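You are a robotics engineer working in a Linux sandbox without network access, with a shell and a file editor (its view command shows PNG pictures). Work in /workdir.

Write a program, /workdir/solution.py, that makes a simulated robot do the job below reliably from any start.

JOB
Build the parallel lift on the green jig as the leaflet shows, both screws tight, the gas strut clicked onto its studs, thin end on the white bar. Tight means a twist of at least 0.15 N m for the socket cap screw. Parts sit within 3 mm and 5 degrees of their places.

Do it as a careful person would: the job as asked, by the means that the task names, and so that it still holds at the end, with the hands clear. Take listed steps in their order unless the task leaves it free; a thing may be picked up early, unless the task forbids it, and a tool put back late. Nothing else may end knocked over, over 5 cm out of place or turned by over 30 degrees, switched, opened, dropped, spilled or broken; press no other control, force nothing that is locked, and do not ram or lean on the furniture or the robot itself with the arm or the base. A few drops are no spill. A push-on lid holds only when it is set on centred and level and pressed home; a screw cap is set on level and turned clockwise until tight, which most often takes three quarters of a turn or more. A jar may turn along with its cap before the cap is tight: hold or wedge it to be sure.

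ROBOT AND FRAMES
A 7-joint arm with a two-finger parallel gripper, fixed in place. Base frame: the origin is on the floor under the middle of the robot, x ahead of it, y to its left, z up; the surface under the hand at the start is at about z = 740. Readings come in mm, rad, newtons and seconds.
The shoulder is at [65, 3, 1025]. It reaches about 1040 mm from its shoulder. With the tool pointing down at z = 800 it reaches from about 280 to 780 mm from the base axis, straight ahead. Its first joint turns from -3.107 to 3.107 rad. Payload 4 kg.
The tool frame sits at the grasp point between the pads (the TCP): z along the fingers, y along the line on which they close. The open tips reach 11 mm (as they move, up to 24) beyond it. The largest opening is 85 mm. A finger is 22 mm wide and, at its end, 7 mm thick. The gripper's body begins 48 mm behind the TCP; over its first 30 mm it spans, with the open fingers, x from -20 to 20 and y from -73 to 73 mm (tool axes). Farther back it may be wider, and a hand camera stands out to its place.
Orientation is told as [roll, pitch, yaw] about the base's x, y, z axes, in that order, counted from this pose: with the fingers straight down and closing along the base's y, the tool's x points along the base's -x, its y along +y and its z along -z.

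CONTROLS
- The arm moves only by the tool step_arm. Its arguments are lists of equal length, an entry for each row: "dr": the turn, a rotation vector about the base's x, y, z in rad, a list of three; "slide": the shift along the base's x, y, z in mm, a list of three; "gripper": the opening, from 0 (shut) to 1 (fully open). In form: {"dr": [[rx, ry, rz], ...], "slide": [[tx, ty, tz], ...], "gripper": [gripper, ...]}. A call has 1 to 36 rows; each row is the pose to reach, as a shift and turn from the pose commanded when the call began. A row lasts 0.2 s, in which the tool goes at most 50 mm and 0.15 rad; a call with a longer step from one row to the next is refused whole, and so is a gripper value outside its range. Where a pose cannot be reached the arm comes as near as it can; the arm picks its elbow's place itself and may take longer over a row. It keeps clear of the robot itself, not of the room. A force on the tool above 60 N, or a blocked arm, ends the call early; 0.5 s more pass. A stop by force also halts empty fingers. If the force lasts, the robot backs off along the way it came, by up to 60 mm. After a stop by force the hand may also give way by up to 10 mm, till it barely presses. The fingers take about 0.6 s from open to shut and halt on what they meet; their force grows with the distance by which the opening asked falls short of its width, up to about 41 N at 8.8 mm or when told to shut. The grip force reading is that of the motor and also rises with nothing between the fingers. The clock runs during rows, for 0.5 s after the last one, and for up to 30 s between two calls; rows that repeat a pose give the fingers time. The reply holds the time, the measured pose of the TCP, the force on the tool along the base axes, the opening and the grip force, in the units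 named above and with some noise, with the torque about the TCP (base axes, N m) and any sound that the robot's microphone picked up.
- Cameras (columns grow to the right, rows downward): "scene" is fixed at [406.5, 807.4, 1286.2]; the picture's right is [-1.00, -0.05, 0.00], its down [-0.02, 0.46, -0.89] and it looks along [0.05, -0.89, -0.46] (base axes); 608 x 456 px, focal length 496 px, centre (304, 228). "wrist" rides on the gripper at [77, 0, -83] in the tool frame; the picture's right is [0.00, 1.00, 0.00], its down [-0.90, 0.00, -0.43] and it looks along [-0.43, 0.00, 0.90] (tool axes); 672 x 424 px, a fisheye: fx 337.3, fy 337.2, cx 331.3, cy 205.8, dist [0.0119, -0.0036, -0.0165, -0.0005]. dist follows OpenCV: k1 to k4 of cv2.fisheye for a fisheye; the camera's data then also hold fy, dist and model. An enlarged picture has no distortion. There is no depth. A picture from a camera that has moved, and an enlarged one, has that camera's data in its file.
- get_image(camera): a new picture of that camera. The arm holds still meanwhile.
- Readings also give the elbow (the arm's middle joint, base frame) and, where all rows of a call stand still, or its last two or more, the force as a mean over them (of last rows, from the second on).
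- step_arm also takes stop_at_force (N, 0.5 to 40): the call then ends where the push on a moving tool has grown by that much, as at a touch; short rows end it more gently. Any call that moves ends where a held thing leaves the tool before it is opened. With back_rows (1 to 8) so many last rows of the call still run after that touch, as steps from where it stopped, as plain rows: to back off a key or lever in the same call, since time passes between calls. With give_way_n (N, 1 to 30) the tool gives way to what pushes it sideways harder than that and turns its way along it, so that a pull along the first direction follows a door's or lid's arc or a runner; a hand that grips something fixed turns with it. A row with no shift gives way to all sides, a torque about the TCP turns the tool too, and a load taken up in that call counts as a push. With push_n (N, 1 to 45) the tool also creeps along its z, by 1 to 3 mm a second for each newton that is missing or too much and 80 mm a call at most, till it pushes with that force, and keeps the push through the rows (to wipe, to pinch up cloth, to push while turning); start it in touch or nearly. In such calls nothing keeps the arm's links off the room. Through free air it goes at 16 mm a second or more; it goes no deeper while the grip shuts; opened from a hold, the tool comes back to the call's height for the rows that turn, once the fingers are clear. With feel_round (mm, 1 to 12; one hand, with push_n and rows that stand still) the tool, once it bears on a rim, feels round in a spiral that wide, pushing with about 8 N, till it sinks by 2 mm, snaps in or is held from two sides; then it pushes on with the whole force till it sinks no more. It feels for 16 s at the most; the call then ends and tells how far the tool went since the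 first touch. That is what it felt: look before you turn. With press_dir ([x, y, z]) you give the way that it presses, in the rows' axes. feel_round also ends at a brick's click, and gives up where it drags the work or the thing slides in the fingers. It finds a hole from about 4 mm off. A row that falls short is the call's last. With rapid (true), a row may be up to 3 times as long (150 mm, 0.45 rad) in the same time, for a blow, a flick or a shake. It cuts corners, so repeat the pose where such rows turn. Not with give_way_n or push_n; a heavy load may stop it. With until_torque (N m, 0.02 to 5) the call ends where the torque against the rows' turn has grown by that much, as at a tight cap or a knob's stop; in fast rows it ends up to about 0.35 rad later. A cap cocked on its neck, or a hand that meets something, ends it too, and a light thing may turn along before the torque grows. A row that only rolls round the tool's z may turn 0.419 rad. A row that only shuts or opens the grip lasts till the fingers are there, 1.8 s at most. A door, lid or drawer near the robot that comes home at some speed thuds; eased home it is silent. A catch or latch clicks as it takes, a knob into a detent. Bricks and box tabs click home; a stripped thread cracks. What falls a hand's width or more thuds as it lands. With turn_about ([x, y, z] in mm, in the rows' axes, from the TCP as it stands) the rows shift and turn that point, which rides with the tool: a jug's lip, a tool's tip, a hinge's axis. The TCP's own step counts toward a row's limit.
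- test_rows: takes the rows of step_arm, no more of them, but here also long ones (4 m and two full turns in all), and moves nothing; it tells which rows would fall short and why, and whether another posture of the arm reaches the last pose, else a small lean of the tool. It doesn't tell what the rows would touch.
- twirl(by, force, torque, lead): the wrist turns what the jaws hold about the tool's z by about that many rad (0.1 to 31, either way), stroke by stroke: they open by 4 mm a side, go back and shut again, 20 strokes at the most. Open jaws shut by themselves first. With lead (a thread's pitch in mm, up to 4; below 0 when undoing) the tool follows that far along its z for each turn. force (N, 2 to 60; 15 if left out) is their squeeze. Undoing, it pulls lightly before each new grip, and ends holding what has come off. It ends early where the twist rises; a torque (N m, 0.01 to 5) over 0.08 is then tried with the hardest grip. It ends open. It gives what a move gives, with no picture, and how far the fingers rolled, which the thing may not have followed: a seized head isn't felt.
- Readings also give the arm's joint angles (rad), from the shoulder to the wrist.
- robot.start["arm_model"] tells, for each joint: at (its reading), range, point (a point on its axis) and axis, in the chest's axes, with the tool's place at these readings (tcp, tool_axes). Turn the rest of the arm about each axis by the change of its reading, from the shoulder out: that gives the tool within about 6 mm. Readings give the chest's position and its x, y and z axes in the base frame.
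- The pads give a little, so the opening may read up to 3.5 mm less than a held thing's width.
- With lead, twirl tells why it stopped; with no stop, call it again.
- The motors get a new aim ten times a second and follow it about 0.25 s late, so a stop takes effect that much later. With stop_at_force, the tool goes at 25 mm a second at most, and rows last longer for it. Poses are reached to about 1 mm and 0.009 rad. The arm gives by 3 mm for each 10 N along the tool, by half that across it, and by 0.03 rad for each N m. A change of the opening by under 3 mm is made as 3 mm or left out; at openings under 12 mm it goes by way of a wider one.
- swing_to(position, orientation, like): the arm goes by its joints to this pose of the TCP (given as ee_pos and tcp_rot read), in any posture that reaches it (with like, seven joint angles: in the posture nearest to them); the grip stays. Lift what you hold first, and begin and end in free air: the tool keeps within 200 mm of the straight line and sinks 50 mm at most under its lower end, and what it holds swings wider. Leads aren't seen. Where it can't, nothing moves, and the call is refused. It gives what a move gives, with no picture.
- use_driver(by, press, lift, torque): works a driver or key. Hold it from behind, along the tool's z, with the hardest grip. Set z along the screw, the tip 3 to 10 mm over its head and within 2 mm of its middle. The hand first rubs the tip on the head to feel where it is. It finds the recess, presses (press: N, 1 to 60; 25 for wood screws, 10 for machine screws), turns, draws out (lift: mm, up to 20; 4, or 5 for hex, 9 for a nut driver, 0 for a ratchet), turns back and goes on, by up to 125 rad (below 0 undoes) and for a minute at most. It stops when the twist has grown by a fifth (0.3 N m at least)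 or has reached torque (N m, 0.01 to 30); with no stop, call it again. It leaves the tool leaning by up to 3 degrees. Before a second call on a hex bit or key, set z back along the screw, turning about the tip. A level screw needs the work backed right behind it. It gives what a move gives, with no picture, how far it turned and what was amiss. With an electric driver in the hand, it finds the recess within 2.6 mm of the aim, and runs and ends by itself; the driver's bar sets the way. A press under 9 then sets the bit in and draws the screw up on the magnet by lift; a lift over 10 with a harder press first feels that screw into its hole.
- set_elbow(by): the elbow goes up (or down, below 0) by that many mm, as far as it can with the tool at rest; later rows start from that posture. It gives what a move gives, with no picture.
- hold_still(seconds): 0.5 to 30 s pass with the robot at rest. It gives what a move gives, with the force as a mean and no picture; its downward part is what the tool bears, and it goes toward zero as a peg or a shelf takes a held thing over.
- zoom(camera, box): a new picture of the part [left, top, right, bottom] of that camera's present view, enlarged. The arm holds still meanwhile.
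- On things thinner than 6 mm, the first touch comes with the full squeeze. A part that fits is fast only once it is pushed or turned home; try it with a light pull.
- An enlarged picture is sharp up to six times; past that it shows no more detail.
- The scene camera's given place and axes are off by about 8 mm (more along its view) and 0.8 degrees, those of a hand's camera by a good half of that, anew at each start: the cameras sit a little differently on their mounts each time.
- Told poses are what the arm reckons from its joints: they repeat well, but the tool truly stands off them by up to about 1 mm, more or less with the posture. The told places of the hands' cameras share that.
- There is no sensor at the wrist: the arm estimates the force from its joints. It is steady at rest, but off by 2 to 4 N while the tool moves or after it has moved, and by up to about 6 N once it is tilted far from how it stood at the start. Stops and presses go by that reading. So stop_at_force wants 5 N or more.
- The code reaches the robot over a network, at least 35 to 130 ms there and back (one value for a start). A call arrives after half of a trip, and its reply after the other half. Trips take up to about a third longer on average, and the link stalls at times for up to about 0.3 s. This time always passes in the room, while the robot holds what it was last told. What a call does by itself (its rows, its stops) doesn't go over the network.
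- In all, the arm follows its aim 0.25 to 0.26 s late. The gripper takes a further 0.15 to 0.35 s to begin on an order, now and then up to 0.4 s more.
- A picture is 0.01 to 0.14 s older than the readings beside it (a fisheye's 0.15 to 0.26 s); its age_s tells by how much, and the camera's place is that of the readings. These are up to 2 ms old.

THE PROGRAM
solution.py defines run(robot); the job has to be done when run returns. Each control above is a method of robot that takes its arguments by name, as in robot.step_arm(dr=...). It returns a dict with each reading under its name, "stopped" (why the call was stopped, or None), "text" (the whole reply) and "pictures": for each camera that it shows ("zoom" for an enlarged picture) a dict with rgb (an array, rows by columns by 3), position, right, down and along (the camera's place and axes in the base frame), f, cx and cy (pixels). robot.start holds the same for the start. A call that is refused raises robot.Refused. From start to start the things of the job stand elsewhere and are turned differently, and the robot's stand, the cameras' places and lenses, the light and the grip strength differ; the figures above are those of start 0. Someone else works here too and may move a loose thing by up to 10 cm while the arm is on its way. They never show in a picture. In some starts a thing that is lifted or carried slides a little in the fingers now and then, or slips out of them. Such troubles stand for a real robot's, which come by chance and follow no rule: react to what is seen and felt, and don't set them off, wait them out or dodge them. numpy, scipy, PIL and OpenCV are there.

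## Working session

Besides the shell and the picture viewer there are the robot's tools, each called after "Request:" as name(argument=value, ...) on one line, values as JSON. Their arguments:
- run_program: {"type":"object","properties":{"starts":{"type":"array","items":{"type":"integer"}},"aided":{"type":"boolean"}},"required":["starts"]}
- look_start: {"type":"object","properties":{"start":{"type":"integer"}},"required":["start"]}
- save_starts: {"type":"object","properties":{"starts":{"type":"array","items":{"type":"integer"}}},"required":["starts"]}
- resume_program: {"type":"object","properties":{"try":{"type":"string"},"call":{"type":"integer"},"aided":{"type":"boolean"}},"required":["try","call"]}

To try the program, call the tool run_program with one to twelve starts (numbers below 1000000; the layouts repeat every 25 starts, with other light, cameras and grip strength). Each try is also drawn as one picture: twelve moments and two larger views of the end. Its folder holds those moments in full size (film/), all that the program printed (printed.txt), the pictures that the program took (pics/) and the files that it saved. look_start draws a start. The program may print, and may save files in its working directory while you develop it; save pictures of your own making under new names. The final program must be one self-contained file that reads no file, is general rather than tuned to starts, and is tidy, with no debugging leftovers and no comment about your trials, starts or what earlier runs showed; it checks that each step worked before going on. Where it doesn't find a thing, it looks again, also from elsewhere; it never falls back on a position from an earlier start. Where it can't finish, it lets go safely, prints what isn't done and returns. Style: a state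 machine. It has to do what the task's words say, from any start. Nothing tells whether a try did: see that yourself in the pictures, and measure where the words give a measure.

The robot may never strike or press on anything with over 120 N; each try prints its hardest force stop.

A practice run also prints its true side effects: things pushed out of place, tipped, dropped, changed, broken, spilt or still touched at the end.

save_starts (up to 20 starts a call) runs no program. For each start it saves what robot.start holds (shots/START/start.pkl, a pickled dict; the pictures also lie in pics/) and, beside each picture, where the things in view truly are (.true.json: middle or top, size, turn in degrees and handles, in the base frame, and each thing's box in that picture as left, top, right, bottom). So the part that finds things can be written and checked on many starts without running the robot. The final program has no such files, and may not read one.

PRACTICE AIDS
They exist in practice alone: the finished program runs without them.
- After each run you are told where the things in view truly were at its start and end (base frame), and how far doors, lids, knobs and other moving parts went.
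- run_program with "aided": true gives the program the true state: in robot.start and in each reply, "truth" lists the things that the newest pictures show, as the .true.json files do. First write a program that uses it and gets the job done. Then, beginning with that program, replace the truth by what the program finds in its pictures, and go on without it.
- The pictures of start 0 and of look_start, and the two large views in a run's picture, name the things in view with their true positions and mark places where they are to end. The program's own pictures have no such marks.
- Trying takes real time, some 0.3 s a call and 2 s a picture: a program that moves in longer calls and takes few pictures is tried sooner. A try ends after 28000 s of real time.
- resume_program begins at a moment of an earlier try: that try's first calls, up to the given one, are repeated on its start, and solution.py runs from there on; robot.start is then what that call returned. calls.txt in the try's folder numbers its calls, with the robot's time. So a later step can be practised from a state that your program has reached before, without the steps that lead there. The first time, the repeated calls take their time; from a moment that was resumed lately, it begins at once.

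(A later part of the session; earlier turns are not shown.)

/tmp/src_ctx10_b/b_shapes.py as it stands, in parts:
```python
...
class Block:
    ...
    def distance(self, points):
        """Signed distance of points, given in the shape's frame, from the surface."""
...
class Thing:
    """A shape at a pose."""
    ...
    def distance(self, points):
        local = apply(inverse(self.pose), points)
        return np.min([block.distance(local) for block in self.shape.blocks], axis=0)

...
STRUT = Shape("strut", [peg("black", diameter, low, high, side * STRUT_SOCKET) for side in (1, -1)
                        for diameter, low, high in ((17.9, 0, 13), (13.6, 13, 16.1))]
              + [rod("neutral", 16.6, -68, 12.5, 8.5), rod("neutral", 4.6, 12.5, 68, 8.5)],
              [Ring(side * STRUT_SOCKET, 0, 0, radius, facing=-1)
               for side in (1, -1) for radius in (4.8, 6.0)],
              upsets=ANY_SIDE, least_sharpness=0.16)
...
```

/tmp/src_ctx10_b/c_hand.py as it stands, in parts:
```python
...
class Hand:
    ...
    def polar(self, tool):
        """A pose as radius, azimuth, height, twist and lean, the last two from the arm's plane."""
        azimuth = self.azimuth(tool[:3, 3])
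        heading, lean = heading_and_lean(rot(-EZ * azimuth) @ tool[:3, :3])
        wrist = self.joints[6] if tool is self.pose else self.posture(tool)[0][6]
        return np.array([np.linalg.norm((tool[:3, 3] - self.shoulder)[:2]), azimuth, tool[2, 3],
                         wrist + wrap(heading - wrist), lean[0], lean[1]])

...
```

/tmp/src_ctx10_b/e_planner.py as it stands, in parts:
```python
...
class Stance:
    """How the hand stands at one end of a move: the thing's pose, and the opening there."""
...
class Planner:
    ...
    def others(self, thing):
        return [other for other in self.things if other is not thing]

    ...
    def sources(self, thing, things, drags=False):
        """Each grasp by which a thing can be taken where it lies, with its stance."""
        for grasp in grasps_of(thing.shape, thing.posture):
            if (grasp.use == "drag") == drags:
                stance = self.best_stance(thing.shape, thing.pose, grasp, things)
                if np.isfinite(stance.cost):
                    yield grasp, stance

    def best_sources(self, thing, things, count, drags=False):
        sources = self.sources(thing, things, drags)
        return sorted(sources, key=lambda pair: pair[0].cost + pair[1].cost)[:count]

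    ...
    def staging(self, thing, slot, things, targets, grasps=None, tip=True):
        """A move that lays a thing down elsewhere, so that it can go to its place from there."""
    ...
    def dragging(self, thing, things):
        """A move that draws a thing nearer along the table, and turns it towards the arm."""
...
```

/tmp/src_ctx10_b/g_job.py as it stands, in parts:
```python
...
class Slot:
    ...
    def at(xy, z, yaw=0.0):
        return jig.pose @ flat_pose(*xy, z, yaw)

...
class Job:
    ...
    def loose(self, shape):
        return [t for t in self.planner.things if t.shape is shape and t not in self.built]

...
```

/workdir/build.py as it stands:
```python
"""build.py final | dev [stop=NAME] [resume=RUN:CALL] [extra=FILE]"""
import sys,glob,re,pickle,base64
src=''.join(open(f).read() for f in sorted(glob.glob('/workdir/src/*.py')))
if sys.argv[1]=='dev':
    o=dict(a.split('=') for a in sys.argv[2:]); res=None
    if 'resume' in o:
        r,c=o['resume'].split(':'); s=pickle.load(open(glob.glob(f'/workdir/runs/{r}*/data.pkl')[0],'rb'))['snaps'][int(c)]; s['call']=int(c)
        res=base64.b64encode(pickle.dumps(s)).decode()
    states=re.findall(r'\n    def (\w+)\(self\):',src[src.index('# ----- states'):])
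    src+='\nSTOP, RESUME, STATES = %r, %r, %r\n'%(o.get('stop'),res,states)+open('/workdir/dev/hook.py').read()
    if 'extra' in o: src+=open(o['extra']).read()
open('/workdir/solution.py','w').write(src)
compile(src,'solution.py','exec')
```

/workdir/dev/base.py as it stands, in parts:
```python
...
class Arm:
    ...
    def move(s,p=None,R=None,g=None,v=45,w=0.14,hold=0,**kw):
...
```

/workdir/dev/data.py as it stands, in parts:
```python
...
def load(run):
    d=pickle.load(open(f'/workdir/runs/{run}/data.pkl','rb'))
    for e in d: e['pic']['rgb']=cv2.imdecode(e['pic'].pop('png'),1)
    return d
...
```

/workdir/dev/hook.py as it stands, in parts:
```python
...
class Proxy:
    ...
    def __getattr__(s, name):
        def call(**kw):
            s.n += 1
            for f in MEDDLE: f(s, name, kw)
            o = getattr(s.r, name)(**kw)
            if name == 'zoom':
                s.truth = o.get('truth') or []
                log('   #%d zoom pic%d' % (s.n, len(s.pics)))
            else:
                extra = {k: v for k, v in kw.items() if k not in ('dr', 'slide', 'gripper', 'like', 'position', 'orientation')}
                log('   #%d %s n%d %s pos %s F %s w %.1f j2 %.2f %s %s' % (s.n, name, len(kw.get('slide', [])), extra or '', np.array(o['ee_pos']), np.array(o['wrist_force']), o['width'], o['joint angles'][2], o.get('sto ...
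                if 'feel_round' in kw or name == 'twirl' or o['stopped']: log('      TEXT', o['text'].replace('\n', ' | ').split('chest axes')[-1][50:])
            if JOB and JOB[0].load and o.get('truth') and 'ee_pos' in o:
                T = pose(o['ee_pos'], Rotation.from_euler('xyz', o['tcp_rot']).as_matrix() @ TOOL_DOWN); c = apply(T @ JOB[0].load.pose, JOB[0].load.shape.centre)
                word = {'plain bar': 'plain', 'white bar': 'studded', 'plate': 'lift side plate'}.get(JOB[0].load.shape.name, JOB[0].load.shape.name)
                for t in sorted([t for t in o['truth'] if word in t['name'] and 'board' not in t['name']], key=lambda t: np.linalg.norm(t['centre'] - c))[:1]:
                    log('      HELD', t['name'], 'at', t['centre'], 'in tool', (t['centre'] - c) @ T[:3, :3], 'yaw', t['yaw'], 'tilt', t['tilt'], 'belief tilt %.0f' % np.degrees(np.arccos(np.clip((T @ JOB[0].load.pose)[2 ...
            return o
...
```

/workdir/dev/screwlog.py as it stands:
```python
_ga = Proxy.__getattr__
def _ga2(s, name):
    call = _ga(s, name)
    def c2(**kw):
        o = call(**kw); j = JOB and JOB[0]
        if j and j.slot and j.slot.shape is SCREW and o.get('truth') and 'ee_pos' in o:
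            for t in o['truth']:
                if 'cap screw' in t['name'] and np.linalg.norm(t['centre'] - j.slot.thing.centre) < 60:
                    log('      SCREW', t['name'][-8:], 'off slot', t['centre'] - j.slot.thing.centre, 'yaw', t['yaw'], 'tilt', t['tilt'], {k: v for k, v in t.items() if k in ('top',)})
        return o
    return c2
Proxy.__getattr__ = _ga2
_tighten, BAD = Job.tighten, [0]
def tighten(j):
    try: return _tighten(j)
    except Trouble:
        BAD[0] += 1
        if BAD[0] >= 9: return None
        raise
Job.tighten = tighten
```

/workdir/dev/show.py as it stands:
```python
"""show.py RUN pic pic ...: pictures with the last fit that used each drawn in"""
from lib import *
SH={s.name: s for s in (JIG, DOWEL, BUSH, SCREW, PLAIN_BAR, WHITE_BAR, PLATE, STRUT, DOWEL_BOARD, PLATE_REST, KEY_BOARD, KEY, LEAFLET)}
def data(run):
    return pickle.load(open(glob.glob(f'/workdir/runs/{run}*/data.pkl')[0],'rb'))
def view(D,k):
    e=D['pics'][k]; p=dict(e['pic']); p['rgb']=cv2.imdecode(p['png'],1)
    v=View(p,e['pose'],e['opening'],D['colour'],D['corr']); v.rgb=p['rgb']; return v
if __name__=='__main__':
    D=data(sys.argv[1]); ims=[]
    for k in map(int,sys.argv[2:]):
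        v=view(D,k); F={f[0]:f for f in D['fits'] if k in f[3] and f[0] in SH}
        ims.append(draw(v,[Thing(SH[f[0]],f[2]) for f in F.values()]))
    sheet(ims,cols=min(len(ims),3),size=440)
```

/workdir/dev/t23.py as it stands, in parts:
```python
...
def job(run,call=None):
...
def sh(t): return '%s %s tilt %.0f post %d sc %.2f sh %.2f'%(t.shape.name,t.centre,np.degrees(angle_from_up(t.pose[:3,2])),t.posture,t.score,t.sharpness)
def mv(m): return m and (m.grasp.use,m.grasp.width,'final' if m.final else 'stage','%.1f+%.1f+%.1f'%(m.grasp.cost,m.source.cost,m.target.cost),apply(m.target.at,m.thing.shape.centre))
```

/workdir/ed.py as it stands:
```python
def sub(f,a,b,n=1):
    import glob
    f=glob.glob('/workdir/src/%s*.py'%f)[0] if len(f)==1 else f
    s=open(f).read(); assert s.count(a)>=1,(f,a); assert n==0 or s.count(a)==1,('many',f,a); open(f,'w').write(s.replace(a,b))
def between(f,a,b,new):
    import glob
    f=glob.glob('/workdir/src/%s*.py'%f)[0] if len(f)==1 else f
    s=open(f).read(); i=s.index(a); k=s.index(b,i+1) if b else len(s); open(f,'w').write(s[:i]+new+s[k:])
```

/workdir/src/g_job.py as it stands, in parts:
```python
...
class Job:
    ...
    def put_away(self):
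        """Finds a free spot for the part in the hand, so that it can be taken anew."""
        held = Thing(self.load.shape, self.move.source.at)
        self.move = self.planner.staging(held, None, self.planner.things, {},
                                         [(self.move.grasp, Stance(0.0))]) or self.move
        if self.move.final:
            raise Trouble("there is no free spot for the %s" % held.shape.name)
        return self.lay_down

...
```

```bash
cd /workdir; ls runs/054_start105 runs/054_start105/film; tail -75 runs/054_start105/calls.txt | awk '{printf "%s %s %s | ", $1,$2,$4}'; echo; ls runs/054_start105/pics | tail -5; ls runs/054_start103/pics | tail -12
```

```text
runs/054_start105:
calls.txt
film
film.png
pics
printed.txt
solution.py

runs/054_start105/film:
00_0s.png
01_36s.png
02_128s.png
03_181s.png
04_286s.png
05_425s.png
06_648s.png
07_883s.png
08_1100s.png
09_1350s.png
10_1720s.png
11_1918s.png
1030 1809.9 zoom | 1031 1812.5 step_arm | 1032 1812.5 zoom | 1033 1816.3 step_arm | 1034 1816.3 zoom | 1035 1819.1 step_arm | 1036 1819.2 zoom | 1037 1822.0 step_arm | 1038 1822.0 zoom | 1039 1824.8 step_arm | 1040 1824.8 zoom | 1041 1827.6 step_arm | 1042 1827.7 zoom | 1043 1829.2 step_arm | 1044 1830.1 set_elbow | 1045 1832.9 step_arm | 1046 1833.0 zoom | 1047 1835.5 step_arm | 1048 1835.6 zoom | 1049 1838.2 step_arm | 1050 1838.3 zoom | 1051 1840.9 step_arm | 1052 1840.9 zoom | 1053 1843.7 step_arm | 1054 1844.5 set_elbow | 1055 1850.6 step_arm | 1056 1850.6 zoom | 1057 1853.2 step_arm | 1058 1853.2 zoom | 1059 1855.8 step_arm | 1060 1855.8 zoom | 1061 1858.4 step_arm | 1062 1858.5 zoom | 1063 1861.1 step_arm | 1064 1861.1 zoom | 1065 1863.9 step_arm | 1066 1864.0 zoom | 1067 1866.8 step_arm | 1068 1866.8 zoom | 1069 1869.6 step_arm | 1070 1869.6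 zoom | 1071 1872.4 step_arm | 1072 1872.5 zoom | 1073 1873.6 step_arm | 1074 1874.4 set_elbow | 1075 1877.4 step_arm | 1076 1877.5 zoom | 1077 1880.0 step_arm | 1078 1880.1 zoom | 1079 1882.7 step_arm | 1080 1882.7 zoom | 1081 1885.3 step_arm | 1082 1885.3 zoom | 1083 1889.1 step_arm | 1084 1889.1 zoom | 1085 1891.9 step_arm | 1086 1892.0 zoom | 1087 1894.8 step_arm | 1088 1894.8 zoom | 1089 1897.6 step_arm | 1090 1897.7 zoom | 1091 1900.5 step_arm | 1092 1900.6 zoom | 1093 1902.5 step_arm | 1094 1903.4 set_elbow | 1095 1906.2 step_arm | 1096 1906.2 zoom | 1097 1908.8 step_arm | 1098 1908.8 zoom | 1099 1911.4 step_arm | 1100 1911.5 zoom | 1101 1914.0 step_arm | 1102 1914.1 zoom | 1103 1917.0 step_arm | 1104 1917.9 set_elbow | 
995_zoom.png
997_zoom.json
997_zoom.png
999_zoom.json
999_zoom.png
852_zoom.json
852_zoom.png
854_zoom.json
854_zoom.png
856_zoom.json
856_zoom.png
858_zoom.json
858_zoom.png
866_zoom.json
866_zoom.png
867_zoom.json
867_zoom.png
```

View /workdir/runs/054_start105/film.png

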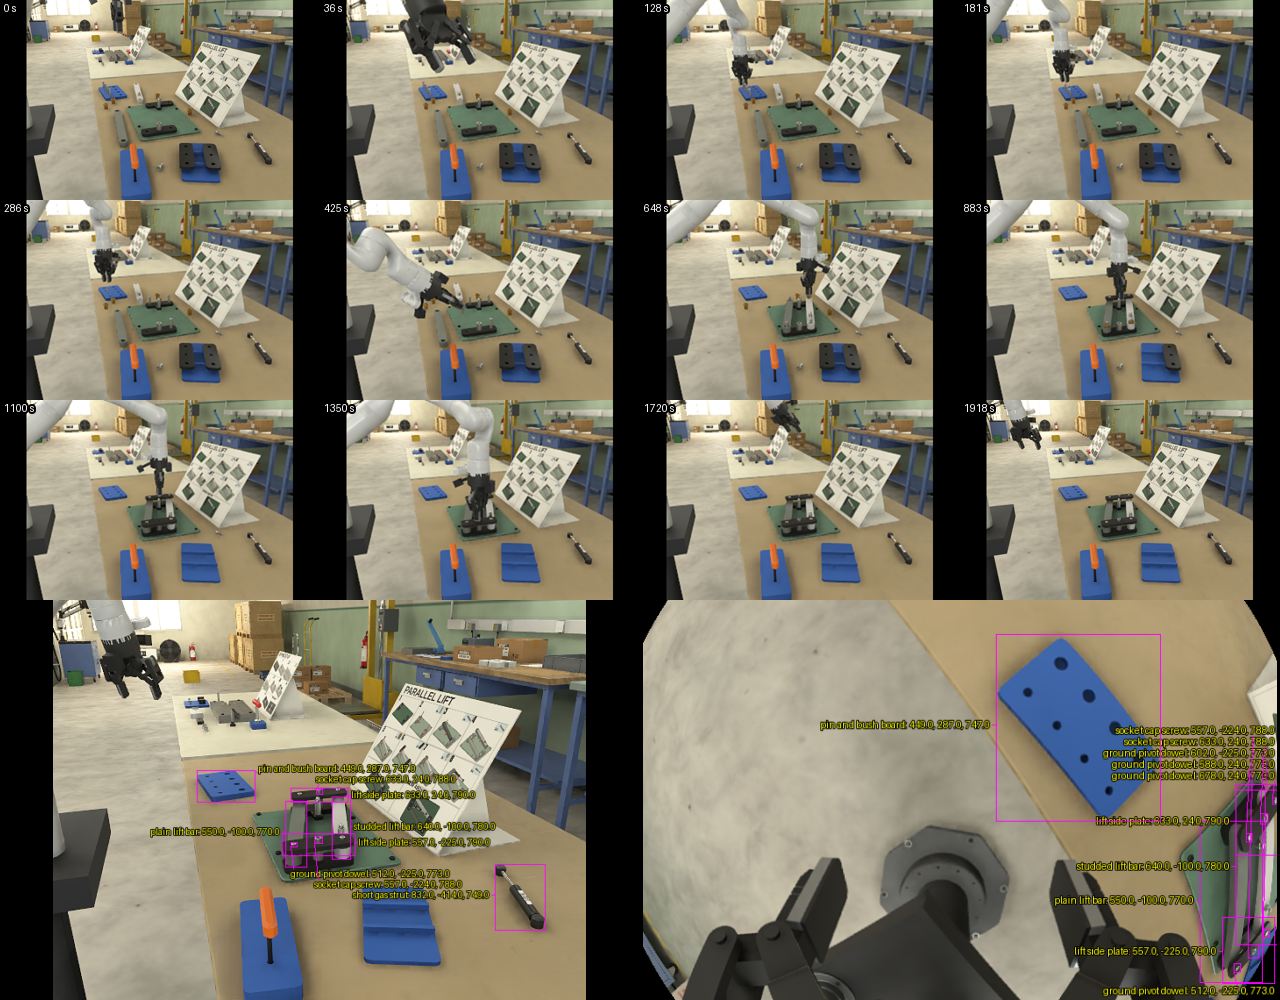

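```bash
cd /workdir && python - <<'EOF'
from ed import *
sub('g','''        held = Thing(self.load.shape, self.move.source.at)
        self.move = self.planner.staging(held, None, self.planner.things, {},
                                         [(self.move.grasp, Stance(0.0))]) or self.move
''','''        move = self.move
        held = Thing(self.load.shape, move.source.at)
        self.move = self.planner.staging(held, None, self.planner.things, {},
                                         [(move.grasp, move.source)]) or move
''')
sub('dev/hook.py',"""w %.1f j2 %.2f %s %s' % (""","""w %.1f j %s %s %s' % (""")
sub('dev/hook.py',"""o['width'], o['joint angles'][2], ""","""o['width'], np.array(o['joint angles']), """)
EOF
python build.py dev extra=dev/screwlog.py
```

```text
(no output)
```

Request:
run_program(starts=[103,105,106,107,108], aided=true)

```text
start 103: the program ran to its end; ended at 1666 s after 929 calls; force stops 0; side effects: none; picture: runs/055_start103/film.png
truly, at the start (base frame, mm): ground pivot dowel middle [511.0, 357.0, 769.0], turned -87.0 degrees; flanged bush middle [422.0, 180.0, 753.0], turned 136.0 degrees; ground pivot dowel middle [514.0, 307.0, 769.0], turned -87.0 degrees; flanged bush middle [522.0, 134.0, 753.0], turned 34.0 degrees; ground pivot dowel middle [517.0, 257.0, 769.0], turned -87.0 degrees; flanged bush middle [590.0, 146.0, 753.0], turned -64.0 degrees; ground pivot dowel middle [519.0, 207.0, 769.0], turned -87.0 degrees; flanged bush middle [605.0, 467.0, 753.0], turned -165.0 degrees; plain lift bar middle [457.0, -124.0, 750.0], turned 105.0 degrees; studded lift bar middle [725.0, 302.0, 760.0], turned -104.0 degrees; lift side plate middle [596.0, -369.0, 760.0], turned 25.0 degrees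; lift side plate middle [662.0, -338.0, 760.0], turned 25.0 degrees; socket cap screw middle [424.0, -340.0, 745.0], turned -82.0 degrees; socket cap screw middle [758.0, -249.0, 745.0], turned 106.0 degrees; short gas strut middle [815.0, -387.0, 749.0], turned -100.0 degrees; pin and bush board middle [543.0, 283.0, 747.0], turned -87.0 degrees
truly, at the end (base frame, mm): ground pivot dowel middle [652.0, -175.0, 773.0], turned -153.0 degrees; ground pivot dowel middle [562.0, -175.0, 773.0], turned -167.0 degrees; ground pivot dowel middle [638.0, 74.0, 773.0], turned -105.0 degrees; ground pivot dowel middle [728.0, 74.0, 773.0], turned -107.0 degrees; plain lift bar middle [600.0, -50.0, 770.0], turned -107.0 degrees; studded lift bar middle [690.0, -50.0, 780.0], turned -107.0 degrees; lift side plate middle [683.0, 74.0, 790.0], turned 90.0 degrees; lift side plate middle [607.0, -175.0, 790.0], turned 90.0 degrees; socket cap screw middle [683.0, 74.0, 788.0], turned 85.0 degrees; socket cap screw middle [607.0, -174.0, 788.0], turned 85.0 degrees; short gas strut middle [668.0, -45.0, 800.0], turned -90.0 degrees; pin and bush board middle [544.0, 282.0, 747.0], turned -87.0 degrees
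aim: the arm did not get where it was sent (stopped in row 6: the held thing left the tool; the commanded pose is now the measured one)
The lift is built.
VERDICT ['dowel 4 off [-0.  0. -0.] yaw 0 tilt 179']

start 105: the program ran to its end; ended at 1851 s after 1088 calls; force stops 0; side effects: none; picture: runs/055_start105/film.png
truly, at the start (base frame, mm): ground pivot dowel middle [412.0, 359.0, 769.0], turned -83.0 degrees; flanged bush middle [657.0, 138.0, 753.0], turned -97.0 degrees; ground pivot dowel middle [418.0, 309.0, 769.0], turned -83.0 degrees; flanged bush middle [437.0, 138.0, 753.0], turned -170.0 degrees; ground pivot dowel middle [424.0, 259.0, 769.0], turned -83.0 degrees; flanged bush middle [398.0, 80.0, 753.0], turned -18.0 degrees; ground pivot dowel middle [430.0, 210.0, 769.0], turned -83.0 degrees; flanged bush middle [731.0, -98.0, 753.0], turned 162.0 degrees; plain lift bar middle [430.0, -133.0, 750.0], turned -93.0 degrees; studded lift bar middle [579.0, 236.0, 760.0], turned -97.0 degrees; lift side plate middle [586.0, -407.0, 760.0], turned -21.0 degrees; lift side plate middle [653.0, -432.0, 760.0], turned -21.0 degrees; socket cap screw middle [504.0, -416.0, 745.0], turned 109.0 degrees; socket cap screw middle [761.0, -293.0, 745.0], turned -6.0 degrees; short gas strut middle [831.0, -414.0, 749.0], turned 74.0 degrees
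truly, at the end (base frame, mm): ground pivot dowel middle [678.0, 24.0, 773.0], turned -127.0 degrees; ground pivot dowel middle [588.0, 24.0, 773.0], turned -128.0 degrees; ground pivot dowel middle [512.0, -225.0, 773.0], turned -148.0 degrees; ground pivot dowel middle [602.0, -225.0, 773.0], turned -127.0 degrees; plain lift bar middle [550.0, -100.0, 770.0], turned 73.0 degrees; studded lift bar middle [640.0, -100.0, 780.0], turned -107.0 degrees; lift side plate middle [633.0, 24.0, 790.0], turned 90.0 degrees; lift side plate middle [557.0, -225.0, 790.0], turned 90.0 degrees; socket cap screw middle [633.0, 24.0, 788.0], turned 122.0 degrees; socket cap screw middle [557.0, -224.0, 788.0], turned -122.0 degrees; short gas strut middle [832.0, -415.0, 749.0], turned 73.0 degrees; pin and bush board middle [448.0, 287.0, 747.0], turned -83.0 degrees
survey: the arm did not get where it was sent (None)
survey: the arm did not get where it was sent (None)
survey: the arm did not get where it was sent (None)
survey: the arm did not get where it was sent (None)
survey: the arm did not get where it was sent (None)
survey: the arm did not get where it was sent (None)
survey: the arm did not get where it was sent (None)
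survey: the arm did not get where it was sent (None)
survey: the arm did not get where it was sent (None)
Not done: strut
VERDICT ['strut off [ 214. -319.  -50.] yaw 163 tilt 0']

start 106: the program ran to its end; ended at 1444 s after 861 calls; force stops 0; side effects: none; picture: runs/055_start106/film.png
truly, at the start (base frame, mm): ground pivot dowel middle [498.0, 285.0, 769.0], turned -83.0 degrees; flanged bush middle [585.0, 61.0, 753.0], turned -63.0 degrees; ground pivot dowel middle [504.0, 236.0, 769.0], turned -83.0 degrees; flanged bush middle [629.0, 57.0, 753.0], turned -2.0 degrees; ground pivot dowel middle [510.0, 186.0, 769.0], turned -83.0 degrees; flanged bush middle [504.0, 24.0, 753.0], turned -114.0 degrees; ground pivot dowel middle [515.0, 136.0, 769.0], turned -83.0 degrees; flanged bush middle [449.0, 21.0, 753.0], turned -99.0 degrees; plain lift bar middle [442.0, -184.0, 750.0], turned -86.0 degrees; studded lift bar middle [744.0, 242.0, 760.0], turned 49.0 degrees; lift side plate middle [597.0, -490.0, 760.0], turned 3.0 degrees; lift side plate middle [669.0, -487.0, 760.0], turned 3.0 degrees; socket cap screw middle [546.0, -420.0, 745.0], turned 124.0 degrees; socket cap screw middle [491.0, -311.0, 745.0], turned 150.0 degrees; short gas strut middle [775.0, -420.0, 749.0], turned 94.0 degrees; pin and bush board middle [535.0, 214.0, 747.0], turned -83.0 degrees
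truly, at the end (base frame, mm): ground pivot dowel middle [562.0, -275.0, 773.0], turned -125.0 degrees; ground pivot dowel middle [638.0, -26.0, 773.0], turned -105.0 degrees; ground pivot dowel middle [728.0, -26.0, 773.0], turned -105.0 degrees; ground pivot dowel middle [652.0, -275.0, 773.0], turned -127.0 degrees; plain lift bar middle [600.0, -150.0, 770.0], turned 73.0 degrees; studded lift bar middle [690.0, -150.0, 780.0], turned -107.0 degrees; lift side plate middle [683.0, -27.0, 790.0], turned 90.0 degrees; lift side plate middle [607.0, -275.0, 790.0], turned 90.0 degrees; socket cap screw middle [607.0, -274.0, 788.0], turned -128.0 degrees; socket cap screw middle [683.0, -26.0, 788.0], turned 117.0 degrees; short gas strut middle [668.0, -145.0, 800.0], turned -90.0 degrees; pin and bush board middle [534.0, 213.0, 747.0], turned -83.0 degrees
The lift is built.
VERDICT all in place

start 107: the program ran to its end; ended at 1515 s after 899 calls; force stops 0; side effects: none; picture: runs/055_start107/film.png
truly, at the start (base frame, mm): ground pivot dowel middle [505.0, 197.0, 769.0], turned -89.0 degrees; flanged bush middle [458.0, -40.0, 753.0], turned -27.0 degrees; ground pivot dowel middle [506.0, 147.0, 769.0], turned -89.0 degrees; flanged bush middle [468.0, 163.0, 753.0], turned -76.0 degrees; ground pivot dowel middle [507.0, 97.0, 769.0], turned -89.0 degrees; flanged bush middle [477.0, 264.0, 753.0], turned -76.0 degrees; ground pivot dowel middle [507.0, 47.0, 769.0], turned -89.0 degrees; flanged bush middle [654.0, -44.0, 753.0], turned 139.0 degrees; plain lift bar middle [468.0, -286.0, 750.0], turned -68.0 degrees; studded lift bar middle [715.0, 149.0, 760.0], turned -123.0 degrees; lift side plate middle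 [630.0, -567.0, 760.0], turned 1.0 degrees; lift side plate middle [702.0, -566.0, 760.0], turned 1.0 degrees; socket cap screw middle [546.0, -477.0, 745.0], turned 115.0 degrees; socket cap screw middle [483.0, -504.0, 745.0], turned -157.0 degrees; short gas strut middle [835.0, -596.0, 749.0], turned 168.0 degrees; pin and bush board middle [534.0, 122.0, 747.0], turned -89.0 degrees
truly, at the end (base frame, mm): ground pivot dowel middle [728.0, -126.0, 773.0], turned -112.0 degrees; flanged bush middle [638.0, -126.0, 773.0], turned -51.0 degrees; ground pivot dowel middle [638.0, -126.0, 773.0], turned -134.0 degrees; ground pivot dowel middle [562.0, -374.0, 773.0], turned -155.0 degrees; ground pivot dowel middle [652.0, -374.0, 773.0], turned -111.0 degrees; plain lift bar middle [600.0, -250.0, 770.0], turned -107.0 degrees; studded lift bar middle [690.0, -250.0, 780.0], turned -107.0 degrees; lift side plate middle [683.0, -126.0, 790.0], turned 90.0 degrees; lift side plate middle [607.0, -375.0, 790.0], turned 90.0 degrees; socket cap screw middle [683.0, -126.0, 788.0], turned 91.0 degrees; socket cap screw middle [607.0, -374.0, 788.0], turned -122.0 degrees; short gas strut middle [668.0, -245.0, 800.0], turned -90.0 degrees; pin and bush board middle [534.0, 122.0, 747.0], turned -89.0 degrees
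The lift is built.
VERDICT all in place

start 108: the program ran to its end; ended at 1548 s after 920 calls; force stops 0; side effects: none; picture: runs/055_start108/film.png
truly, at the start (base frame, mm): ground pivot dowel middle [524.0, 343.0, 769.0], turned -81.0 degrees; flanged bush middle [765.0, 125.0, 753.0], turned 12.0 degrees; ground pivot dowel middle [531.0, 294.0, 769.0], turned -81.0 degrees; flanged bush middle [477.0, 74.0, 753.0], turned 118.0 degrees; ground pivot dowel middle [539.0, 244.0, 769.0], turned -81.0 degrees; flanged bush middle [588.0, 111.0, 753.0], turned 3.0 degrees; ground pivot dowel middle [546.0, 195.0, 769.0], turned -81.0 degrees; flanged bush middle [525.0, 54.0, 753.0], turned 90.0 degrees; plain lift bar middle [523.0, -127.0, 750.0], turned -83.0 degrees; studded lift bar middle [702.0, 275.0, 760.0], turned -84.0 degrees; lift side plate middle [646.0, -380.0, 760.0], turned 0.0 degrees; lift side plate middle [718.0, -381.0, 760.0], turned 0.0 degrees; socket cap screw middle [597.0, -467.0, 745.0], turned 127.0 degrees; socket cap screw middle [470.0, -298.0, 745.0], turned -54.0 degrees; short gas strut middle [969.0, -412.0, 749.0], turned -12.0 degrees; t-handle hex key middle [530.0, -509.0, 795.0], turned -86.0 degrees
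truly, at the end (base frame, mm): ground pivot dowel middle [702.0, -224.0, 773.0], turned -149.0 degrees; ground pivot dowel middle [612.0, -224.0, 773.0], turned -125.0 degrees; ground pivot dowel middle [688.0, 25.0, 773.0], turned -104.0 degrees; ground pivot dowel middle [778.0, 24.0, 773.0], turned -104.0 degrees; plain lift bar middle [650.0, -99.0, 770.0], turned 73.0 degrees; studded lift bar middle [740.0, -100.0, 780.0], turned -107.0 degrees; lift side plate middle [733.0, 25.0, 790.0], turned 90.0 degrees; lift side plate middle [657.0, -224.0, 790.0], turned 90.0 degrees; socket cap screw middle [657.0, -224.0, 788.0], turned -124.0 degrees; socket cap screw middle [733.0, 24.0, 788.0], turned 92.0 degrees; short gas strut middle [718.0, -95.0, 800.0], turned -90.0 degrees
take: the white bar has been moved
The lift is built.
VERDICT all in place
```

```bash
cd /workdir; n=$(grep -n "^== tighten screw 2" runs/055_start105/log.txt | head -1 | cut -d: -f1); awk -v n=$n 'NR>=n' runs/055_start105/log.txt | grep -v "TEXT\|SCREW\|HELD\|zoom\|fit r\|^       [a-z]" | sed 's/F \[[^]]*\]//' | tr -s ' ' | cut -c1-150 | awk 'NR<8 || NR>24' | head -90
```

```text
== tighten screw 2 after call 768
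 #769 step_arm n24 pos [ 557.8 -225.1 839.8] w 39.7 j [-0.09 0.81 0.61 1.44 -0.5 1.04 0.39] 
 #770 step_arm n4 pos [ 557.1 -225. 839.9] w 39.7 j [-0.09 0.81 0.61 1.45 -0.5 1.04 0.39] 
 #771 step_arm n8 {'stop_at_force': 8.0} pos [ 557.2 -224.2 825.2] w 39.7 j [-0.09 0.83 0.6 1.46 -0.52 1.01 0.39] 
 #772 twirl n0 {'by': 25, 'force': 15, 'torque': 0.25, 'lead': 1.25} pos [ 557.2 -224.4 824.8] w 19.5 j [ 0.08 0.94 0.95 1.48 -0.81 1.13 -2.9 ] 
 #773 twirl n0 {'by': 25, 'force': 15, 'torque': 0.25, 'lead': 1.25} pos [ 556.9 -223.8 822.6] w 18.4 j [ 0.07 0.94 0.94 1.47 -0.79 1.14 -2.92] 
 #774 twirl n0 {'by': 25, 'force': 15, 'torque': 0.25, 'lead': 1.25} pos [ 557.4 -223.9 822.6] w 18.4 j [-0.07 0.85 0.65 1.46 -0.55 1.02 -1.83] the tw
== inspect strut after call 788
 #789 step_arm n15 pos [ 813.4 -341.4 829.4] w 0.0 j [-0.73 1.13 -0.41 1.03 -0.16 0.39 0.79] 
 #791 step_arm n9 pos [ 759.2 -487.7 878.4] w 0.0 j [-0.91 1.21 -0.47 0.66 -0.15 0.78 0.94] 
 move strut [ 831.49 -414.33 747.71] stage cost 1.5+0.0+82.6 open 0 0 from [872.11 -0.53 778.61 0.53 0.38 -0.65] to [842.11 -0.53 778.61 0.53 0.38 -0.
== nudge strut after call 792
 #793 step_arm n8 pos [ 812.1 -440.3 803.9] w 0.0 j [-0.8 1.33 -0.45 0.63 -0.14 0.65 0.9 ] 
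 #794 step_arm n10 {'stop_at_force': 8.0} pos [ 812.8 -441.4 783.5] w 0.0 j [-0.8 1.36 -0.45 0.62 -0.14 0.64 0.92] 
 #795 step_arm n1 pos [ 812.7 -441.5 782.4] w 0.0 j [-0.8 1.36 -0.45 0.62 -0.14 0.64 0.92] 
 #796 step_arm n1 pos [ 812. -441.1 782.2] w 0.0 j [-0.8 1.36 -0.45 0.63 -0.14 0.63 0.92] 
 #797 step_arm n1 pos [ 812.1 -441.1 782.1] w 0.0 j [-0.8 1.36 -0.46 0.64 -0.14 0.62 0.92] 
 #798 step_arm n1 pos [ 812. -441.1 782.1] w 0.0 j [-0.81 1.36 -0.46 0.64 -0.14 0.61 0.93] 
 #799 step_arm n1 pos [ 812. -441.1 782. ] w 0.0 j [-0.81 1.36 -0.46 0.64 -0.14 0.61 0.93] 
 #800 step_arm n1 pos [ 811.9 -441.1 782.1] w 0.0 j [-0.8 1.36 -0.45 0.63 -0.14 0.63 0.92] 
 #801 step_arm n16 pos [ 786.2 -426.1 779.4] w 0.0 j [-0.86 1.29 -0.48 0.85 -0.15 0.49 0.95] 
 #802 step_arm n4 pos [ 786.5 -425.7 841.8] w 0.0 j [-0.85 1.19 -0.46 0.84 -0.15 0.58 0.89] 
== survey strut after call 802
 #803 step_arm n17 pos [ 314.6 -257.1 995. ] w 85.1 j [-0.83 -0.04 -0.04 2.15 -0.01 0.67 0.01] 
 #805 step_arm n10 pos [ 404.6 -112.2 994.9] w 85.1 j [-0.58 -0.03 -0.26 2.14 -0.02 0.68 0.02] 
 #807 step_arm n10 pos [417.8 57.5 995.2] w 85.1 j [-0.34 -0.03 -0.47 2.13 -0.04 0.67 0.05] 
 #809 step_arm n10 pos [351.8 215.2 995.2] w 85.1 j [-0.09 -0.02 -0.69 2.12 -0.04 0.69 0.06] 
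 #811 step_arm n10 pos [220.6 323.6 995.5] w 85.1 j [ 0.15 -0.04 -0.9 2.13 -0.09 0.67 0.11] 
 #813 step_arm n11 pos [ 339.4 563.1 1067.1] w 85.1 j [ 0.64 0.45 -0.71 1.53 0.56 0.67 -0.42] 
 #815 step_arm n11 pos [ 565.4 372.4 1067.9] w 85.1 j [ 0.23 0.42 -0.59 1.54 0.47 0.64 -0.36] 
 #817 step_arm n11 pos [ 680.8 100.1 1067. ] w 85.1 j [-0.18 0.41 -0.49 1.53 0.36 0.63 -0.28] 
 #819 step_arm n11 pos [ 656.3 -194.5 1067.8] w 85.1 j [-0.56 0.38 -0.35 1.54 0.27 0.62 -0.21] 
 #821 step_arm n11 pos [ 501.7 -445.5 1067.2] w 85.1 j [-0.96 0.37 -0.23 1.55 0.17 0.59 -0.13] 
== find_parts strut after call 822
 cpu 13 s
== choose strut after call 822
 move strut [ 832.63 -414.9 747.71] stage cost 1.5+0.0+82.7 open 0 0 from [873.15 -0.53 778.61 0.53 0.38 -0.65] to [843.15 -0.53 778.61 0.53 0.38 -0.6
== inspect strut after call 822
 #823 step_arm n14 pos [ 813.6 -342. 828.7] w 0.0 j [-0.82 1.19 -0.66 1.01 0.31 0.42 0.49] 
 #825 step_arm n9 pos [ 758.4 -487.8 879.2] w 0.0 j [-0.98 1.26 -0.8 0.66 0.27 0.78 0.76] 
 move strut [ 831.94 -414.69 747.71] stage cost 1.5+0.0+82.6 open 0 0 from [872.59 -0.53 778.61 0.53 0.38 -0.65] to [842.59 -0.53 778.61 0.53 0.38 -0.
== nudge strut after call 826
 #827 step_arm n8 pos [ 813.6 -441. 803.5] w 0.0 j [-0.86 1.38 -0.74 0.62 0.28 0.66 0.72] 
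 #828 step_arm n9 {'stop_at_force': 8.0} pos [ 812.3 -441.5 784.1] w 0.0 j [-0.86 1.41 -0.75 0.61 0.27 0.64 0.75] 
 #829 step_arm n1 pos [ 812.6 -440.6 781.8] w 0.0 j [-0.86 1.41 -0.75 0.62 0.27 0.64 0.75] 
 #830 step_arm n1 pos [ 813.2 -441.7 782.1] w 0.0 j [-0.86 1.42 -0.75 0.61 0.27 0.64 0.76] 
 #831 step_arm n1 pos [ 812.8 -441.2 781.8] w 0.0 j [-0.86 1.41 -0.75 0.62 0.27 0.64 0.76] 
 #832 step_arm n1 pos [ 812.8 -441.2 781.8] w 0.0 j [-0.86 1.41 -0.75 0.62 0.27 0.63 0.75] 
 #833 step_arm n1 pos [ 812.8 -441.2 781.8] w 0.0 j [-0.86 1.41 -0.75 0.61 0.27 0.64 0.75] 
 #834 step_arm n16 pos [ 786.6 -427. 777.6] w 0.0 j [-0.93 1.35 -0.76 0.84 0.33 0.51 0.7 ] 
 #835 step_arm n4 pos [ 787.1 -426. 842.3] w 0.0 j [-0.93 1.26 -0.76 0.83 0.31 0.6 0.66] 
== survey strut after call 835
 #836 step_arm n20 pos [ 221. -324.2 995.7] w 85.1 j [-1.55 -0.04 -0.42 2.14 -0.03 0.67 0.04] 
 #838 step_arm n10 pos [ 351.8 -215.1 995.4] w 85.1 j [-1.28 -0.03 -0.61 2.13 -0.05 0.68 0.06] 
 #840 step_arm n10 pos [417.3 -57.4 995.2] w 85.1 j [-1.01 -0.03 -0.81 2.13 -0.05 0.68 0.07] 
 #842 step_arm n10 pos [404.9 112.2 995.3] w 85.1 j [-0.74 -0.03 -1. 2.12 -0.08 0.68 0.1 ] 
 #844 step_arm n10 pos [314.5 257.5 994.6] w 85.1 j [-0.57 -0.06 -1.26 2.12 -0.14 0.68 0.18] 
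 #846 step_arm n11 pos [ 502.4 446. 1067.9] w 85.1 j [ 0.24 0.48 -0.85 1.53 0.69 0.71 -0.52] 
 #848 step_arm n11 pos [ 657.2 194.2 1066.8] w 85.1 j [-0.2 0.46 -0.77 1.53 0.62 0.68 -0.47] 
 #850 step_arm n11 pos [ 679.9 -99.2 1067.8] w 85.1 j [-0.6 0.43 -0.65 1.53 0.5 0.65 -0.39] 
 #852 step_arm n11 pos [ 565.5 -372.5 1067.3] w 85.1 j [-1.01 0.41 -0.55 1.54 0.43 0.64 -0.33] 
 #854 step_arm n11 pos [ 338.4 -562.4 1067.1] w 85.1 j [-1.41 0.39 -0.42 1.54 0.32 0.62 -0.25] 
== find_parts strut after call 855
 cpu 11 s
== choose strut after call 855
 #856 set_elbow n0 {'by': 200} pos [ 338.5 -562.4 1067.1] w 85.1 j [-1.41 0.39 -0.42 1.54 0.32 0.62 -0.25] 
 move strut [ 833.12 -415.58 747.71] stage cost 1.5+0.0+82.8 open 0 0 from [874.09 -0.53 778.61 0.53 0.38 -0.65] to [844.09 -0.53 778.61 0.53 0.38 -0.
== inspect strut after call 856
 #857 step_arm n19 pos [ 813.4 -342. 829.5] w 0.0 j [-0.85 1.22 -0.78 1.01 0.56 0.44 0.32] 
 #859 step_arm n9 pos [ 760.4 -488.8 878.6] w 0.0 j [-1. 1.31 -0.96 0.64 0.47 0.81 0.69] 
 move strut [ 831.96 -415.3 747.71] stage cost 1.5+0.0+82.7 open 0 0 from [872.97 -0.53 778.61 0.53 0.38 -0.65] to [842.97 -0.53 778.61 0.53 0.38 -0.6
== nudge strut after call 860
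 #861 step_arm n8 pos [ 812.5 -441.3 803.6] w 0.0 j [-0.89 1.42 -0.94 0.62 0.53 0.69 0.64] 
 #862 step_arm n10 {'stop_at_force': 8.0} pos [ 813.8 -442.2 784.2] w 0.0 j [-0.89 1.45 -0.94 0.6 0.53 0.67 0.66] 
 #863 step_arm n4 pos [ 812.7 -442.2 783.3] w 0.0 j [-0.89 1.45 -0.94 0.61 0.53 0.66 0.64] 
 #864 step_arm n1 pos [ 812.7 -442.1 782.1] w 0.0 j [-0.89 1.45 -0.94 0.61 0.53 0.66 0.64] 
 #865 step_arm n1 pos [ 812.8 -442.2 781.8] w 0.0 j [-0.89 1.45 -0.94 0.61 0.53 0.66 0.65] 
 #866 step_arm n1 pos [ 812.8 -442.2 781.8] w 0.0 j [-0.89 1.45 -0.94 0.62 0.53 0.65 0.64] 
 #867 step_arm n1 pos [ 812.7 -442.2 781.9] w 0.0 j [-0.89 1.45 -0.94 0.61 0.53 0.66 0.65] 
 #868 step_arm n16 pos [ 786.3 -426.9 777.9] w 0.0 j [-0.96 1.39 -0.89 0.84 0.54 0.53 0.57] 
 #869 step_arm n4 pos [ 786.3 -427.4 842.7] w 0.0 j [-0.96 1.29 -0.9 0.83 0.51 0.62 0.55] 
== survey strut after call 869
 #870 step_arm n18 pos [ 271.4 -294.1 995.2] w 85.1 j [-1.73 -0.03 -0.74 2.13 -0.05 0.68 0.07] 
 #872 step_arm n10 pos [ 381.8 -165.3 995.4] w 85.1 j [-1.46 -0.04 -0.93 2.13 -0.07 0.67 0.1 ] 
 #874 step_arm n10 pos [422.5 0. 995.3] w 85.1 j [-1.31 -0.04 -1.23 2.12 -0.1 0.68 0.13] 
 #876 step_arm n10 pos [382.3 165.7 994.7] w 85.1 j [-1.06 -0.1 -1.39 2.12 -0.23 0.7 0.28] 
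 #878 step_arm n10 pos [270.5 294.8 995.8] w 85.1 j [-0.59 -0.14 -1.36 2.12 -0.3 0.71 0.35] 
 #880 step_arm n11 pos [ 425.6 510.8 1067.4] w 85.1 j [ 0.47 0.44 -0.7 1.54 0.55 0.65 -0.42] 
 #882 step_arm n11 pos [ 618.5 287.2 1067.2] w 85.1 j [ 0.07 0.42 -0.6 1.53 0.47 0.65 -0.37] 
 #884 step_arm n11 pos [ 687.5 0.1 1067.9] w 85.1 j [-0.33 0.4 -0.48 1.53 0.36 0.64 -0.28] 
```

```bash
cd /workdir && grep -n -B4 -A3 "^!! survey" runs/055_start105/log.txt | grep -v "zoom\|HELD" | sed 's/F \[[^]]*\]//' | tr -s ' ' | cut -c1-190 | head -30; cat > dev/t48.py <<'EOF'
from t23 import *
j,D=job('055_start105',788); p=j.planner; h=j.hand
print('shoulder',h.shoulder)
s=j.loose(STRUT)[0]; oth=p.others(s)
for t in oth:
    if t.distance(s.shell).min()<220: print(sh(t), round(t.distance(s.shell).min()))
print('sources',len(list(p.sources(s,oth))),'drags',len(list(p.sources(s,oth,True))))
for g,st in p.best_sources(s,oth,8,True): print(g.cost,st.cost,st.opening,h.polar(st.at@g.tool))
print(mv(p.dragging(s,oth)))
EOF
cd dev; python t48.py
```

```text
1781- #954 step_arm n11 pos [ 565.6 -372.2 1067.6] w 85.1 j [-3.06 -0.65 -1.81 1.53 -1.08 0.97 0.8 ] 
1783- #956 step_arm n11 pos [ 550.1 -391.8 1067.3] w 85.1 j [-3.06 -0.86 -1.5 1.53 -1.34 1.22 0.89] 
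1784:!! survey Trouble('the arm did not get where it was sent (None)')
1785-== recover strut after call 956
1786- #957 set_elbow n0 {'by': 200} pos [ 550.8 -391.5 1068.1] w 85.1 j [-3.06 -0.81 -1.56 1.52 -1.29 1.17 0.88] 
1787-== survey strut after call 957
--
1804- #974 step_arm n11 pos [ 618.1 -286.8 1067.3] w 85.1 j [-2.9 -1.05 -1.25 1.53 -1.56 1.48 0.92] 
1806- #976 step_arm n11 pos [ 550.6 -392.9 1069.2] w 85.1 j [-3.06 -0.79 -1.6 1.53 -1.26 1.13 0.87] 
1807:!! survey Trouble('the arm did not get where it was sent (None)')
1808-== recover strut after call 976
1809- #977 set_elbow n0 {'by': 200} pos [ 550.6 -392.8 1068.7] w 85.1 j [-3.06 -0.79 -1.6 1.53 -1.26 1.13 0.87] 
1810-== survey strut after call 977
--
1817- #984 step_arm n10 pos [352.3 215.3 994.5] w 85.1 j [-1.43 -0.9 -1.03 2.12 -1.07 1.47 1.25] 
1819- #986 step_arm n10 pos [267.1 296.6 994.8] w 85.1 j [-1.43 -1.26 -0.72 2.13 -1.18 2.06 1.53] 
1820:!! survey Trouble('the arm did not get where it was sent (None)')
1821-== recover strut after call 986
1822- #987 set_elbow n0 {'by': 200} pos [267.1 296.6 994.8] w 85.1 j [-1.43 -1.26 -0.72 2.13 -1.18 2.06 1.53] 
1823-== survey strut after call 987
--
1840- #1004 step_arm n11 pos [ 566. -372.3 1067.5] w 85.1 j [-3.05 -1.02 -1.3 1.53 -1.52 1.44 0.93] 
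1842- #1006 step_arm n11 pos [ 550. -392.8 1068.2] w 85.1 j [-3.06 -0.81 -1.57 1.53 -1.29 1.15 0.88] 
1843:!! survey Trouble('the arm did not get where it was sent (None)')
1844-== recover strut after call 1006
1845- #1007 set_elbow n0 {'by': 200} pos [ 550.1 -392.6 1068. ] w 85.1 j [-3.06 -0.81 -1.57 1.53 -1.29 1.15 0.88] 
1846-== survey strut after call 1007
--
1863- #1024 step_arm n11 pos [ 618.3 -286.6 1067.8] w 85.1 j [-2.89 -1.04 -1.27 1.53 -1.54 1.46 0.92] 
1865- #1026 step_arm n11 pos [ 549.8 -392.7 1068.2] w 85.1 j [-3.06 -0.83 -1.53 1.53 -1.32 1.19 0.89] 
shoulder [  60.1    0.1 1024.9]
jig [ 594.97 -100.38  768.91] tilt 0 post 0 sc 1.00 sh 0.00 164
leaflet [869.21 -34.05 867.54] tilt 0 post 0 sc 1.00 sh 0.00 87
plate rest [ 619.59 -420.15  747.31] tilt 0 post 0 sc 1.00 sh 0.00 138
sources 0 drags 0
None
```

```bash
cd /workdir && tail -45 runs/054_start103/calls.txt | awk '{printf "%s %s %s | ", $1,$2,$4}'; python - <<'EOF'
from PIL import Image
ims=[Image.open(f'/workdir/runs/054_start103/pics/{n}_zoom.png').convert('RGB') for n in (856,858,866,867)]+[Image.open(sorted(__import__('glob').glob('/workdir/runs/054_start103/film/*.png'))[-1]).convert('RGB')]
W=Image.new('RGB',(1500,800))
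for k,i in enumerate(ims):
    i.thumbnail((500,400)); W.paste(i,(k%3*500,k//3*400))
W.save('/tmp/a.png')
EOF
```

```text
841 1381.5 step_arm | 842 1382.4 step_arm | 843 1383.2 step_arm | 844 1384.7 step_arm | 845 1386.1 step_arm | 846 1387.6 step_arm | 847 1388.4 step_arm | 848 1389.2 step_arm | 849 1390.2 step_arm | 850 1391.0 step_arm | 851 1391.9 step_arm | 852 1393.3 step_arm | 853 1394.8 step_arm | 854 1396.2 step_arm | 855 1397.7 step_arm | 856 1398.5 step_arm | 857 1399.4 step_arm | 858 1400.2 step_arm | 859 1401.1 step_arm | 860 1401.9 step_arm | 861 1403.4 step_arm | 862 1404.8 step_arm | 863 1406.3 step_arm | 864 1407.7 step_arm | 865 1408.5 step_arm | 866 1409.4 step_arm | 867 1410.2 step_arm | 868 1411.1 step_arm | 869 1411.9 step_arm | 870 1412.8 step_arm | 871 1414.2 step_arm | 872 1415.8 step_arm | 873 1417.2 step_arm | 874 1418.7 step_arm | 875 1419.5 step_arm | 876 1420.3 step_arm | 877 1421.2 step_arm | 878 1422.0 step_arm | 879 1422.8 step_arm | 880 1423.9 step_arm | 881 1425.3 set_elbow | 882 1431.8 step_arm | 883 1433.3 step_arm | 884 1434.7 step_arm | 885 1436.2 set_elbow | 
```

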